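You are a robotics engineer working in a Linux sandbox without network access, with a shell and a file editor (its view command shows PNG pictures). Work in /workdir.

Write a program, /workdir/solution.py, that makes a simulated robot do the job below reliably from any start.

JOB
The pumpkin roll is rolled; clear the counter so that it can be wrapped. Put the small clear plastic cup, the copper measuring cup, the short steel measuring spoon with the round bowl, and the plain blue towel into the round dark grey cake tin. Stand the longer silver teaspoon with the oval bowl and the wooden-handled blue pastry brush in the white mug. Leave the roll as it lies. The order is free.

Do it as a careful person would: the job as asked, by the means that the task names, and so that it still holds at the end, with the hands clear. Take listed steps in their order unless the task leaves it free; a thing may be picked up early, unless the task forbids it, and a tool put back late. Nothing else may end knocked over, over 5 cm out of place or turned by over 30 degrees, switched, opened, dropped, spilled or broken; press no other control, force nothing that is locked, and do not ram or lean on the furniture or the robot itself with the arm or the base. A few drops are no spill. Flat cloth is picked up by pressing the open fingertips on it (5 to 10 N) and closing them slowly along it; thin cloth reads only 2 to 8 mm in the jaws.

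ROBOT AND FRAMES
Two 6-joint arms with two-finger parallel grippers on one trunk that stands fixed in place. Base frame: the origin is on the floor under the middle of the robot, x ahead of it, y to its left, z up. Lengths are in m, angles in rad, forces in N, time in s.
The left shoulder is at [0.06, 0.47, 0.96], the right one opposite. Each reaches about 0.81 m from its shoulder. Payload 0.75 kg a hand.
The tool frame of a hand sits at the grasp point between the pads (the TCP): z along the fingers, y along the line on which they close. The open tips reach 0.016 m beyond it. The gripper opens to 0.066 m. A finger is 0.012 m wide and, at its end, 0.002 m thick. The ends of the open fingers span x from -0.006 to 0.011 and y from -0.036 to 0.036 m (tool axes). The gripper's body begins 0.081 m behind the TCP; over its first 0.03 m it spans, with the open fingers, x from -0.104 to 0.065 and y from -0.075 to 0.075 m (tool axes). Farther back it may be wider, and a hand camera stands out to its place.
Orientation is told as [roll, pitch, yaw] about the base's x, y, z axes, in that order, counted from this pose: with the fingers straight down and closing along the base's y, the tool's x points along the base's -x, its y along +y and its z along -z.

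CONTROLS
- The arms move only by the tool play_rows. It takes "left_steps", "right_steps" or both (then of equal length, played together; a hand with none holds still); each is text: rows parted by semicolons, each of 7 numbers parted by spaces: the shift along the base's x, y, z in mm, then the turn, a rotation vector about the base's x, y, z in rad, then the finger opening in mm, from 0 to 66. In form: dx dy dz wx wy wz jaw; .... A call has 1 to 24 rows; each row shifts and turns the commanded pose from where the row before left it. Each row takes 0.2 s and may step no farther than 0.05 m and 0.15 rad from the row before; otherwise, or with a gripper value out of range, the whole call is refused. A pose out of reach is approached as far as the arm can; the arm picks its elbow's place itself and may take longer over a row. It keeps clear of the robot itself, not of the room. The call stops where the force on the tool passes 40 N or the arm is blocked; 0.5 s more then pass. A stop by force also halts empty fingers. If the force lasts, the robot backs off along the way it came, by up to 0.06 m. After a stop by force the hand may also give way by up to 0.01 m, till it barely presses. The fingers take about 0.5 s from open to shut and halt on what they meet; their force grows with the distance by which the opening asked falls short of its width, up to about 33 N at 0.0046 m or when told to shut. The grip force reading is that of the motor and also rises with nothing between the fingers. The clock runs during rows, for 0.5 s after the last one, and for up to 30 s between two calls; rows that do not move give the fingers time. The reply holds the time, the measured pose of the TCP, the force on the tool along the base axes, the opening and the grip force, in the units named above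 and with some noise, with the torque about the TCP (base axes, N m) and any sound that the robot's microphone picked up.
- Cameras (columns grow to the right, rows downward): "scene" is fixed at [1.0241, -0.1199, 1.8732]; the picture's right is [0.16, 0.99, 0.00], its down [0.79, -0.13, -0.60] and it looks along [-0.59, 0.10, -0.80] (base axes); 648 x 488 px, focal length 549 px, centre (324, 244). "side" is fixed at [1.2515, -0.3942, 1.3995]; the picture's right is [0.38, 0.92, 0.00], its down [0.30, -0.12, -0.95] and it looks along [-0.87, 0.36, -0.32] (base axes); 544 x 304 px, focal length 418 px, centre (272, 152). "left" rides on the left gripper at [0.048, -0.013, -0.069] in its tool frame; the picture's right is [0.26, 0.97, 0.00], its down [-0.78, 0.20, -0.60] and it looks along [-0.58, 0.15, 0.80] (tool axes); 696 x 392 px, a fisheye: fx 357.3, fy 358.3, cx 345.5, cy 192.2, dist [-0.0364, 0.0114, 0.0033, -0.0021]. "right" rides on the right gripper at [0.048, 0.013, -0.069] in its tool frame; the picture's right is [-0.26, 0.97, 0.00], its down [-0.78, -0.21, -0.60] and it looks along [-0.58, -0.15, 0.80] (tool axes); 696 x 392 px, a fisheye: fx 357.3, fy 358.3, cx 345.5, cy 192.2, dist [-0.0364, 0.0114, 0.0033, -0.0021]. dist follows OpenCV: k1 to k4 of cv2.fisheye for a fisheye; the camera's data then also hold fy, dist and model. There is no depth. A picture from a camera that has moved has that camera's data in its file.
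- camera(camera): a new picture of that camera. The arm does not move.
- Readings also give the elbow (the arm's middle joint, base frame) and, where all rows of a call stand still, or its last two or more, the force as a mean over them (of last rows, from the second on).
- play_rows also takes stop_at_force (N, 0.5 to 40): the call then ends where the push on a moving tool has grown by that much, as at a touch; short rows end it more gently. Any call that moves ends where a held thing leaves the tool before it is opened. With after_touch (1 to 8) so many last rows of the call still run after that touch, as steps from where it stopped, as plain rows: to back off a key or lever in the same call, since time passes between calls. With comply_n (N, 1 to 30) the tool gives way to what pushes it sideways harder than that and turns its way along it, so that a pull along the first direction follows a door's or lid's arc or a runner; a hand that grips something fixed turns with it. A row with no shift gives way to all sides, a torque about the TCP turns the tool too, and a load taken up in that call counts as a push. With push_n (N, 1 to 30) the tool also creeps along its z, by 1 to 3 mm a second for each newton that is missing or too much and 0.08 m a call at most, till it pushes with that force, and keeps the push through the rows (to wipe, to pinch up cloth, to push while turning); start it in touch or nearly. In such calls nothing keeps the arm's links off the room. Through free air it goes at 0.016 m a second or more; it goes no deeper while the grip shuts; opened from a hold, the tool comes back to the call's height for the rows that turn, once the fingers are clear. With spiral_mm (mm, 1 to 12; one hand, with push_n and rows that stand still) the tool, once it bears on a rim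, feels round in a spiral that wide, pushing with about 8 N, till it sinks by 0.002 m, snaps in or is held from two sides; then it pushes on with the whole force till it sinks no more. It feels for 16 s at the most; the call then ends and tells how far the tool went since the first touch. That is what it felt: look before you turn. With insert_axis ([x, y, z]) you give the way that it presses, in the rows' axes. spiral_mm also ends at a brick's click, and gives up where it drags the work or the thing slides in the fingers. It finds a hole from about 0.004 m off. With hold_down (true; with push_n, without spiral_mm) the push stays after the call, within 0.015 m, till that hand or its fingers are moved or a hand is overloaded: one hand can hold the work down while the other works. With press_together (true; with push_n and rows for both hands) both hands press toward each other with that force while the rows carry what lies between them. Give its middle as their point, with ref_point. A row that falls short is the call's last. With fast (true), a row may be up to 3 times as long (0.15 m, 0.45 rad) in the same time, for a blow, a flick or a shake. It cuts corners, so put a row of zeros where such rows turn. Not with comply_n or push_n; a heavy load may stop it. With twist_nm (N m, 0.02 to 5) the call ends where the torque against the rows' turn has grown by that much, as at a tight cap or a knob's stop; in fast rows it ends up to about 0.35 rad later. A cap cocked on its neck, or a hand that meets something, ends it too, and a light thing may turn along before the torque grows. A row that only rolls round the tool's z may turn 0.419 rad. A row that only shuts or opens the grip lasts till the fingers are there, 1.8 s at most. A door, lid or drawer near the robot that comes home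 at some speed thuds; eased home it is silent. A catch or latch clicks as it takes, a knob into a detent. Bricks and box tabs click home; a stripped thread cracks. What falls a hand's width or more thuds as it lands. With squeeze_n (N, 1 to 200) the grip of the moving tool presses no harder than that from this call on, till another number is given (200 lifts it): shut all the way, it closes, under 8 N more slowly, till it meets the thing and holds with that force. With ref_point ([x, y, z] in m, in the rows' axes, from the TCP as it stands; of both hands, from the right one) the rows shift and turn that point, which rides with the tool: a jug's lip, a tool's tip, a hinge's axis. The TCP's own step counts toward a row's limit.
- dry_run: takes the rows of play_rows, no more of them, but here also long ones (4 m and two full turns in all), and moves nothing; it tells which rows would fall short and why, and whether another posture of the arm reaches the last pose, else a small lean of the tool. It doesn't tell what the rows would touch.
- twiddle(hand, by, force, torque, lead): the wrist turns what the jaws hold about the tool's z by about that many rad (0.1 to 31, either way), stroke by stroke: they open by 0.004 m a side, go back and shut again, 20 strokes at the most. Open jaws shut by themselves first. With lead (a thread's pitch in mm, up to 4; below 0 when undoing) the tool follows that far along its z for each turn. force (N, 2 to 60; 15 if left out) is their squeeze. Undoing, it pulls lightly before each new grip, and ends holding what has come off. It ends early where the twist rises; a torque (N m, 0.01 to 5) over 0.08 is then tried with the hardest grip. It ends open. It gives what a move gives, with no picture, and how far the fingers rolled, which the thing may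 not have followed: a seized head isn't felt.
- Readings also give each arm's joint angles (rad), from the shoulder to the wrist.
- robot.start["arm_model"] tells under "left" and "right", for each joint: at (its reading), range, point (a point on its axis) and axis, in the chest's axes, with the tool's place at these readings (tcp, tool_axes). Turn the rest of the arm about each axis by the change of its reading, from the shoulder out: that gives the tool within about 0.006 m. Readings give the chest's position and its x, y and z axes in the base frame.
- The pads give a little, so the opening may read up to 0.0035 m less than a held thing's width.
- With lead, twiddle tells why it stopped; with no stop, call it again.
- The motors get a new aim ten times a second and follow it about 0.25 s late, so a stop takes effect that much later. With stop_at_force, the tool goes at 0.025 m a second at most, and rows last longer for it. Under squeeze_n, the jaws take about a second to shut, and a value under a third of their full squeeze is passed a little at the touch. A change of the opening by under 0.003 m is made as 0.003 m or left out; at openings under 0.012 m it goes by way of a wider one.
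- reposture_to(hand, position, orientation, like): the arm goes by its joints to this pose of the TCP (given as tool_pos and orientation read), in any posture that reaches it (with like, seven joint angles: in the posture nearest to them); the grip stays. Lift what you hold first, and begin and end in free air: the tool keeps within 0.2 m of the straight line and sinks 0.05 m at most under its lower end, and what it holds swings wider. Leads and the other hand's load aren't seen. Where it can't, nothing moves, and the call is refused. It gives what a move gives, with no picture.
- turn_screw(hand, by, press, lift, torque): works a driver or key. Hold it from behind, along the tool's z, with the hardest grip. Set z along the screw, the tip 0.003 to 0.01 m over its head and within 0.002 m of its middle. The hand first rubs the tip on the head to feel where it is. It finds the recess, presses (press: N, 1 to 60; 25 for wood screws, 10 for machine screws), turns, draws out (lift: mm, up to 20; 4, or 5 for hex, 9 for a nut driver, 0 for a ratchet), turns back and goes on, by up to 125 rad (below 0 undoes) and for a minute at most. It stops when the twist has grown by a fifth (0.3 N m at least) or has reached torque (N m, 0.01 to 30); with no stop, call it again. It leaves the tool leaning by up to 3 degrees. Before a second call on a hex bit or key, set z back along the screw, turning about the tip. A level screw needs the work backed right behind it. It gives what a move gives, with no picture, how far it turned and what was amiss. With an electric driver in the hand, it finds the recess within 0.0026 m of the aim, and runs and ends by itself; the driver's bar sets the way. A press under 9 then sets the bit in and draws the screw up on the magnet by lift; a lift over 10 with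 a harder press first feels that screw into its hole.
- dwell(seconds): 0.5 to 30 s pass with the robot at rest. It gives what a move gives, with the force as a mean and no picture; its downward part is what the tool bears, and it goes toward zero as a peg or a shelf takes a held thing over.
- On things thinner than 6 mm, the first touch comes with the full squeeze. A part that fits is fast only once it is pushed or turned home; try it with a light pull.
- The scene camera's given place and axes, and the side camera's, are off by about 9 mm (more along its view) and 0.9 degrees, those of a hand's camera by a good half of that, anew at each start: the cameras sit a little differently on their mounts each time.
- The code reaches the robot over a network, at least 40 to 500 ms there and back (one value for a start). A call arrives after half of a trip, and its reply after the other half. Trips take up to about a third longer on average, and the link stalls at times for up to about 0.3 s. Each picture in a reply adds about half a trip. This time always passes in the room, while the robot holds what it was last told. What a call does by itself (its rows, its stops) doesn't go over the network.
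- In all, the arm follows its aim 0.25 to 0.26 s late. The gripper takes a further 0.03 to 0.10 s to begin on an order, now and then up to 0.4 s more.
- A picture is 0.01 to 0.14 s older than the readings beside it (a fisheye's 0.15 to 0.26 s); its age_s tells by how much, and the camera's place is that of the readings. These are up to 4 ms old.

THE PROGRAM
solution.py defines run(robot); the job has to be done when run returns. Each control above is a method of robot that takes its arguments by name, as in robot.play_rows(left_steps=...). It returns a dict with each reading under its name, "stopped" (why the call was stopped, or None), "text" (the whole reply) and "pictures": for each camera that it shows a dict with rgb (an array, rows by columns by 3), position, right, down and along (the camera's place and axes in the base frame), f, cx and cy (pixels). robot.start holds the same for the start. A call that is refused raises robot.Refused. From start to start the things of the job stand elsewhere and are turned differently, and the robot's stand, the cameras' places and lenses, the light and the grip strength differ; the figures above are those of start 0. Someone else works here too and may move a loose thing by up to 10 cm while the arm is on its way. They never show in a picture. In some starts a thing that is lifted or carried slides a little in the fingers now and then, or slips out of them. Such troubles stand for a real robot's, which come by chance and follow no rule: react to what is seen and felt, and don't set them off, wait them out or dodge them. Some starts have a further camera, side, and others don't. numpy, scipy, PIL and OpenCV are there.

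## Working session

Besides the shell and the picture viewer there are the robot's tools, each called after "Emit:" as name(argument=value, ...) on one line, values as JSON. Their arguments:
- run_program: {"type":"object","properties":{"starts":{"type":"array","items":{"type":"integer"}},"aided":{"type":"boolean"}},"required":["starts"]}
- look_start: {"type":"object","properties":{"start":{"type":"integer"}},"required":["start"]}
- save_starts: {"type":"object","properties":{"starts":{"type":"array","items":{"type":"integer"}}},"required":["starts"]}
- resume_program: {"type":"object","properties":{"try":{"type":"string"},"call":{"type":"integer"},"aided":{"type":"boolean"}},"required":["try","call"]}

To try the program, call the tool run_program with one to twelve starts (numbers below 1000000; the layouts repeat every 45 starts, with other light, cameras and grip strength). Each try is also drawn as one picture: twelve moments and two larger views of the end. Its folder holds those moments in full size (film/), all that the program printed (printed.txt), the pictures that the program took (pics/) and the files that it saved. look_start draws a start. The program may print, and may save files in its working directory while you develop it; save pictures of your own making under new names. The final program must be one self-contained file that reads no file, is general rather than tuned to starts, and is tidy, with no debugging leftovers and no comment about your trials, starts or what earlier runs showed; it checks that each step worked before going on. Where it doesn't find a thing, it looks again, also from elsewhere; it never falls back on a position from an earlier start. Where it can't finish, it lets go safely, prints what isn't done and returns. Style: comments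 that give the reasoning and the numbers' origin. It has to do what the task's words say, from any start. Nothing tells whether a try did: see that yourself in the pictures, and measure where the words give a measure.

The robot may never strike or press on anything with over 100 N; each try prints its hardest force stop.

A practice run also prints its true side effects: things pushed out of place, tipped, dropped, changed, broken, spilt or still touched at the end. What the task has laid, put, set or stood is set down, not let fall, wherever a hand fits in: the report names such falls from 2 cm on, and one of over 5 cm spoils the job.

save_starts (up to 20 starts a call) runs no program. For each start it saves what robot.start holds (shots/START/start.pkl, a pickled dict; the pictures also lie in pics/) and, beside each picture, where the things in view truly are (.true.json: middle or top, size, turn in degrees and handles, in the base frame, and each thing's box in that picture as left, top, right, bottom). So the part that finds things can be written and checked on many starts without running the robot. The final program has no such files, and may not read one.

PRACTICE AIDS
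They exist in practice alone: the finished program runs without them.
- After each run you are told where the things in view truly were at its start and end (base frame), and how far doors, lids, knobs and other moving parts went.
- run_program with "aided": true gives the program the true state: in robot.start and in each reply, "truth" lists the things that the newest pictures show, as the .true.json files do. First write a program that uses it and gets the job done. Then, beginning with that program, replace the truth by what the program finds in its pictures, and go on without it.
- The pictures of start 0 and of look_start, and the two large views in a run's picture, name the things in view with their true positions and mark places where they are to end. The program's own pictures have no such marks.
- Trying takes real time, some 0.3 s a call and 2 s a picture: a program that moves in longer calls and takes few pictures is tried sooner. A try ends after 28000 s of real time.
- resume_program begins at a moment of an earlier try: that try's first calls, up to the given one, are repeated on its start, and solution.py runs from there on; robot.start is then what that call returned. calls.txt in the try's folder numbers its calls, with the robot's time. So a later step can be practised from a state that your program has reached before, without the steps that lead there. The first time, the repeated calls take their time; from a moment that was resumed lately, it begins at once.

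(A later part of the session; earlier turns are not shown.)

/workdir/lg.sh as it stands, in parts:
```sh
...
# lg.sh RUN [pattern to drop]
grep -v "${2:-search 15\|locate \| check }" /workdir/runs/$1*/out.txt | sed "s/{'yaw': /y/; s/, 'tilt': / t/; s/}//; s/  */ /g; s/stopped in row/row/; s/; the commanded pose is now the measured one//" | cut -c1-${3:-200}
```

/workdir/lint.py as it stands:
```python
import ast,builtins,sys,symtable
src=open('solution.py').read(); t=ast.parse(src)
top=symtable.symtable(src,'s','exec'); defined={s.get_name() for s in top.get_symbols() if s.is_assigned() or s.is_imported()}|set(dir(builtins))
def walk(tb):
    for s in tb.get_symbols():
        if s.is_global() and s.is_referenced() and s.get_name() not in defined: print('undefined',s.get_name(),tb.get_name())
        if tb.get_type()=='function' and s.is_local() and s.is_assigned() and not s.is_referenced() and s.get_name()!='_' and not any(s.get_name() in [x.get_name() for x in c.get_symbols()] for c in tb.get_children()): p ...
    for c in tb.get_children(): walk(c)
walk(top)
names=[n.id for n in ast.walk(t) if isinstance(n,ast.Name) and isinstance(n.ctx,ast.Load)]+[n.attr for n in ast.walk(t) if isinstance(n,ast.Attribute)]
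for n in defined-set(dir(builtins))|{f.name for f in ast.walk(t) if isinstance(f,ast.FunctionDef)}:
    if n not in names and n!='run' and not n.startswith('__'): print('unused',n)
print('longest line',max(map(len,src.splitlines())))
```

```bash
cd /workdir && grep -v -E "search |  check |locate " runs/055_start326/out.txt | sed -n '/=== stow teaspoon/,$p' | sed -e "s/{'yaw': /y/; s/, 'tilt': / t/; s/cost //g; s/  */ /g" | cut -c1-165 | grep -E "===|in hand|standing|reach miss|PRINT|put back|direct|relay" | head -75
```

```text
[156 306s] === stow teaspoon
[163 317s] direct inf None 2s
[165 326s] relay 4.5 ('left', 'tilt 3 roll 0 0.3 open 27', 'teaspoon [481.9 148.1 914.5] yaw -144 rest 0') 10s
[172 346s] reach miss [-0.2 -1.4 1.7] turn [-0.3 -0.2 0.1] F [ 2.9 -1.3 5.3]
[181 362s] reach miss [ 0.4 0.8 -0.3] turn [-0.2 -0. -0.1] F [ 3.2 -4.1 5.2]
[183 365s] === stow teaspoon
[190 375s] direct 3.9 ('right', 'tilt 33 roll 0 1.3 open 27', 'x 0.100', 'drop', 'tilt 64 roll 0 2.6 open 31') 4s
[200 405s] reach miss [-1.2 -1.3 1.2] turn [-0.2 0.2 0.1] F [ 4.2 10.5 11.9]
[214 429s] in hand teaspoon [ 596.5 -154.6 1036.3] sc 0.35 seen 0.95 shift [ 20. 0. -15.5] turn [-0. 16.3 -0. ] TRUE@214 [ 605. -143. 1096.] y70.0 t97} 0s
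[218 434s] in hand teaspoon [ 631.1 -97.9 1063.9] sc 0.30 seen 0.56 shift [-20. 0. 10.9] turn [ 0. -12. -0.] TRUE@218 [ 626. -102. 1110.] y51.0 t100} 0s
[222 439s] in hand teaspoon [ 620.5 -116.8 1047.5] sc 0.36 seen 0.51 shift [ 2.5 0. -2.4] turn [ 0. -6. 0.] TRUE@222 [ 623. -114. 1094.] y-72.0 t90} 0s
[226 444s] in hand teaspoon [ 600.5 -147.7 1047.7] sc 0.33 seen 0.86 shift [ 2.7 0. -14.9] turn [-0. 18. -0.] TRUE@226 [ 606. -136. 1091.] y42.0 t96} 0s
[230 452s] reach miss [-0.8 1.1 0.7] turn [ 0.2 -0. 0.2] F [3.7 1.3 6.4]
[236 458s] standing teaspoon [ 605.4 -154.1 937.8] sc 0.22 seen 0.74 [ 622.9 -149.4 976.3] TRUE@236 [ 598. -145. 985.] y56.0 t107} 1s
[236 458s] === stow pastry brush
[244 471s] direct 2.9 ('right', 'tilt 28 roll 0 0.8 open 38', 'x 0.150', 'drop', 'tilt 66 roll 6 2.1 open 41') 2s
[252 490s] reach miss [-0.4 0.3 2.3] turn [ 0. -0.1 -0. ] F [-0.6 -0.7 7.2]
[266 514s] in hand pastry brush [ 605.2 -136.7 1046.2] sc 0.44 seen 1.07 shift [ -8.7 0. -19.3] turn [ 0. -7.7 -0. ] TRUE@266 [ 599. -129. 1117.] y-56.0 t87} 0s
[270 519s] in hand pastry brush [ 616.3 -116.3 1050.2] sc 0.41 seen 0.95 shift [-0. -0. 0.] turn [ 0. 0. -0.] TRUE@270 [ 604. -114. 1121.] y-7.0 t92} 1s
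[273 524s] reach miss [-0.6 -0. 35.4] turn [ 1.8 -1.7 -0.5] F [15.2 4.8 19. ]
[274 527s] PRINT something is in the way of the pastry brush
[287 556s] in hand pastry brush [ 609.8 -132. 1047.2] sc 0.38 seen 0.59 shift [-5.9 -0. -3. ] turn [-0. -2.6 0. ] TRUE@287 [ 599. -131. 1123.] y-3.0 t92} 1s
[291 561s] in hand pastry brush [ 609.8 -125.9 1050.8] sc 0.35 seen 0.74 shift [ 0. -0. 0.] turn [-0. 0. 0.] TRUE@291 [ 598. -128. 1125.] y15.0 t94} 1s
[292 564s] reach miss [-2.4 -2. 88.5] turn [ 0.6 -1.2 -0.2] F [22.4 6. 9.5]
[293 566s] PRINT something is in the way of the pastry brush
[307 596s] in hand pastry brush [ 626. -118.7 1050.2] sc 0.46 seen 1.13 shift [ 0. -0. 0.] turn [-0. 0. -0.] TRUE@307 [ 627. -125. 1125.] y109.0 t89} 0s
[310 602s] reach miss [-1.3 -1.9 30.6] turn [ 0.7 -1.5 0. ] F [15.4 14. 8. ]
[311 605s] put back pastry brush F [-20.5 -18. -13.2]
[319 623s] reach miss [-1.6 0.1 1.8] turn [-0.2 -0.1 0. ] F [1.7 4.4 7.8]
[328 636s] refit standing teaspoon [ 616.3 -113.4 937. ] sc 0.21 seen 1.57 [ 610.2 -133.5 974.1] TRUE@328 [ 609. -133. 973.] y66.0 t130}
[328 636s] PRINT something is in the way of the pastry brush
[330 643s] === stow pastry brush
[337 652s] direct 9.8 ('right', 'tilt 41 roll 0 0.9 open 38', 'x 0.110', 'drop', 'tilt 56 roll -1 9.0 open 41') 7s
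[344 672s] reach miss [-1.5 0.9 1.4] turn [-0.2 0. 0.1] F [1.7 5.5 8.8]
[358 697s] in hand pastry brush [ 619.7 -119.7 1056.5] sc 0.44 seen 0.98 shift [0. 0. 0.] turn [-0. 0. 0.] TRUE@358 [ 609. -127. 1129.] y51.0 t99} 0s
[361 702s] reach miss [-1.5 -0.6 33. ] turn [ 0.9 -1.6 0. ] F [17.4 6.6 8.9]
[362 705s] PRINT something is in the way of the pastry brush
[376 737s] in hand pastry brush [ 613.6 -126. 1055.6] sc 0.41 seen 1.06 shift [0. 0. 0.] turn [-0. 0. -0.] TRUE@376 [ 601. -132. 1127.] y38.0 t99} 0s
[379 742s] reach miss [ 1.5 0.5 34.6] turn [ 1.5 -1.8 -0.2] F [12. 5.5 19.1]
[380 745s] PRINT something is in the way of the pastry brush
[395 779s] in hand pastry brush [ 608.1 -123.8 1048.2] sc 0.54 seen 1.00 shift [-1.3 0. -1.1] turn [ 0. -0.9 0. ] TRUE@395 [ 597. -127. 1121.] y25.0 t97} 0s
[398 784s] reach miss [ 1.8 0.5 34.2] turn [ 1.2 -2. 0.2] F [10.1 8.9 19.4]
[399 786s] put back pastry brush F [-19.2 -17. -11.2]
[407 805s] reach miss [-0.3 -1. 1.7] turn [-0.5 0. -0.2] F [-1.8 1.2 7.5]
[416 818s] refit standing teaspoon [ 619.6 -111.9 936.7] sc 0.28 seen 1.50 [ 604.1 -127.5 973.2] TRUE@416 [ 599. -127. 974.] y56.0 t127}
[416 818s] PRINT something is in the way of the pastry brush
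[417 825s] === stow pastry brush
[424 835s] direct 9.7 ('right', 'tilt 33 roll 0 0.8 open 38', 'x 0.130', 'drop', 'tilt 63 roll -1 8.9 open 41') 6s
[432 860s] reach miss [-1.4 1.1 1.8] turn [ 0.3 0.2 -0.2] F [2.1 6.6 9. ]
[447 886s] in hand pastry brush [ 613.4 -123.1 1054.5] sc 0.39 seen 1.07 shift [ 0. 0. -0.] turn [ 0. 0. -0.] TRUE@447 [ 603. -130. 1125.] y47.0 t98} 0s
[450 892s] reach miss [-0. -0.1 34.5] turn [ 1.6 -1.5 -0.5] F [ 4.4 0.7 16.4]
[451 895s] PRINT something is in the way of the pastry brush
[466 930s] in hand pastry brush [ 609.5 -120.6 1055.1] sc 0.45 seen 1.02 shift [ 0. -0. -0.] turn [-0. 0. 0.] TRUE@466 [ 595. -117. 1125.] y-7.0 t99} 0s
[469 936s] reach miss [ 1.3 0.4 34.3] turn [-0. -2.3 0.5] F [10.1 11.9 18.8]
[470 938s] PRINT something is in the way of the pastry brush
[484 972s] in hand pastry brush [ 604.8 -122.7 1048.5] sc 0.42 seen 0.66 shift [ 3.6 0. -3.1] turn [0. 1.7 0. ] TRUE@484 [ 594. -124. 1122.] y16.0 t97} 0s
[487 978s] reach miss [ 0.9 -1.1 36.7] turn [-0.1 -2.4 0.5] F [ 9.5 10. 19.9]
[488 981s] put back pastry brush F [-17.2 -17. -12.9]
[495 998s] reach miss [-2. -4.2 -0.6] turn [-0.5 0.1 -0.1] F [ -5.5 -10.6 7.1]
[505 1017s] refit standing teaspoon [ 618.6 -113.9 936.7] sc 0.25 seen 1.60 [ 603.1 -129.5 973.2] TRUE@505 [ 599. -128. 974.] y60.0 t128}
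[505 1017s] PRINT something is in the way of the pastry brush
[506 1022s] === stow pastry brush
[513 1032s] direct 9.6 ('right', 'tilt 26 roll 0 0.8 open 38', 'x 0.150', 'drop', 'tilt 62 roll 9 8.8 open 41') 6s
[520 1051s] reach miss [-1. 0.4 1.7] turn [-0.4 -0.1 0.1] F [ 2.4 7.5 12.4]
[535 1077s] in hand pastry brush [ 621.5 -114.6 1053.2] sc 0.42 seen 1.10 shift [ 0. -0. -0.] turn [ 0. 0. -0.] TRUE@535 [ 611. -108. 1125.] y-25.0 t92} 0s
[538 1083s] reach miss [-2.8 -1.6 36.9] turn [ 1.1 -2. 0.2] F [17.4 9.2 11.4]
[539 1086s] PRINT something is in the way of the pastry brush
[554 1119s] in hand pastry brush [ 621.2 -115.6 1053.6] sc 0.37 seen 1.10 shift [0. 0. 0.] turn [-0. 0. -0.] TRUE@554 [ 609. -111. 1125.] y-33.0 t91} 0s
[557 1124s] reach miss [-3. -2.2 36.6] turn [ 0.9 -1.9 0.2] F [14. 6.4 8.6]
[558 1127s] PRINT something is in the way of the pastry brush
[573 1160s] in hand pastry brush [ 618. -120. 1056.7] sc 0.42 seen 1.06 shift [-2.4 -0. -3.8] turn [ 0. -1.7 -0. ] TRUE@573 [ 607. -110. 1127.] y-49.0 t88} 0s
[576 1166s] reach miss [-2.6 -1.7 37.5] turn [ 1.3 -1.8 -0.3] F [16.1 8.4 10.7]
[577 1169s] put back pastry brush F [-24.1 -12.9 -15.1]
[585 1186s] reach miss [-0.4 0.8 1. ] turn [-0.1 0.2 -0.4] F [1.8 5. 6.9]
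[594 1199s] refit standing teaspoon [ 621.6 -112.9 936.7] sc 0.25 seen 1.60 [ 606.1 -128.5 973.2] TRUE@594 [ 601. -128. 973.] y62.0 t130}
```

```bash
cd /workdir && md5sum solution.py final_v3.py && wc -l solution.py && python -m py_compile solution.py && echo compiled && python lint.py | grep -v "unused local"; grep -n -i -E "open\(|pickle|np\.load|imread|imwrite|truth|\.save\(|start [0-9]+|trial" solution.py; ls; ls -d */ | head -50
```

```text
232bfb5e67f0e688cbbc87a2d2d2025a  solution.py
232bfb5e67f0e688cbbc87a2d2d2025a  final_v3.py
2323 solution.py
compiled
longest line 118
__pycache__
build.sh
common.py
dev.py
doreg.py
ed.py
exp
final_v1.py
final_v2.py
final_v3.py
fitk.py
geo.py
lg.sh
lint.py
mkexp.sh
mont.py
out.txt
pics
reg.py
rp.py
runs
shots
solution.py
src
src_v1
src_v10
src_v11
src_v2
src_v3
src_v4
src_v5
src_v6
src_v7
src_v8
src_v9
start0
t_b116.py
t_b66.py
t_bench.py
t_bl.py
t_c2.py
t_c3.py
t_c4.py
t_cal.py
t_close.py
t_clut.py
t_col.py
t_cups.py
t_dbg.py
t_drag.py
t_empty.py
t_end.py
t_fall.py
t_find.py
t_fr.py
t_hand.py
t_hand2.py
t_hand3.py
t_hd.py
t_hd2.py
t_map.py
t_mc.py
t_mem.py
t_moves.py
t_ok.py
t_plan.py
t_rake.py
t_re.py
t_re2.py
t_re3.py
t_ref.py
t_ref2.py
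t_ref3.py
t_rel.py
t_replay.py
t_route.py
t_rp1.py
t_sb.py
t_sb2.py
t_sb3.py
t_shape.py
t_slab.py
t_slip.py
t_snag.py
t_snag2.py
t_snag3.py
t_snag4.py
t_snag5.py
t_st.py
t_st2.py
t_st3.py
t_st4.py
t_stat.py
t_steel.py
t_surv.py
t_tea.py
t_tg.py
t_tin.py
t_tin2.py
t_tin3.py
t_tin4.py
t_tm.py
t_tw.py
t_v.py
t_x.py
tab.py
vw.py
__pycache__/
exp/
pics/
runs/
shots/
src/
src_v1/
src_v10/
src_v11/
src_v2/
src_v3/
src_v4/
src_v5/
src_v6/
src_v7/
src_v8/
src_v9/
start0/
```

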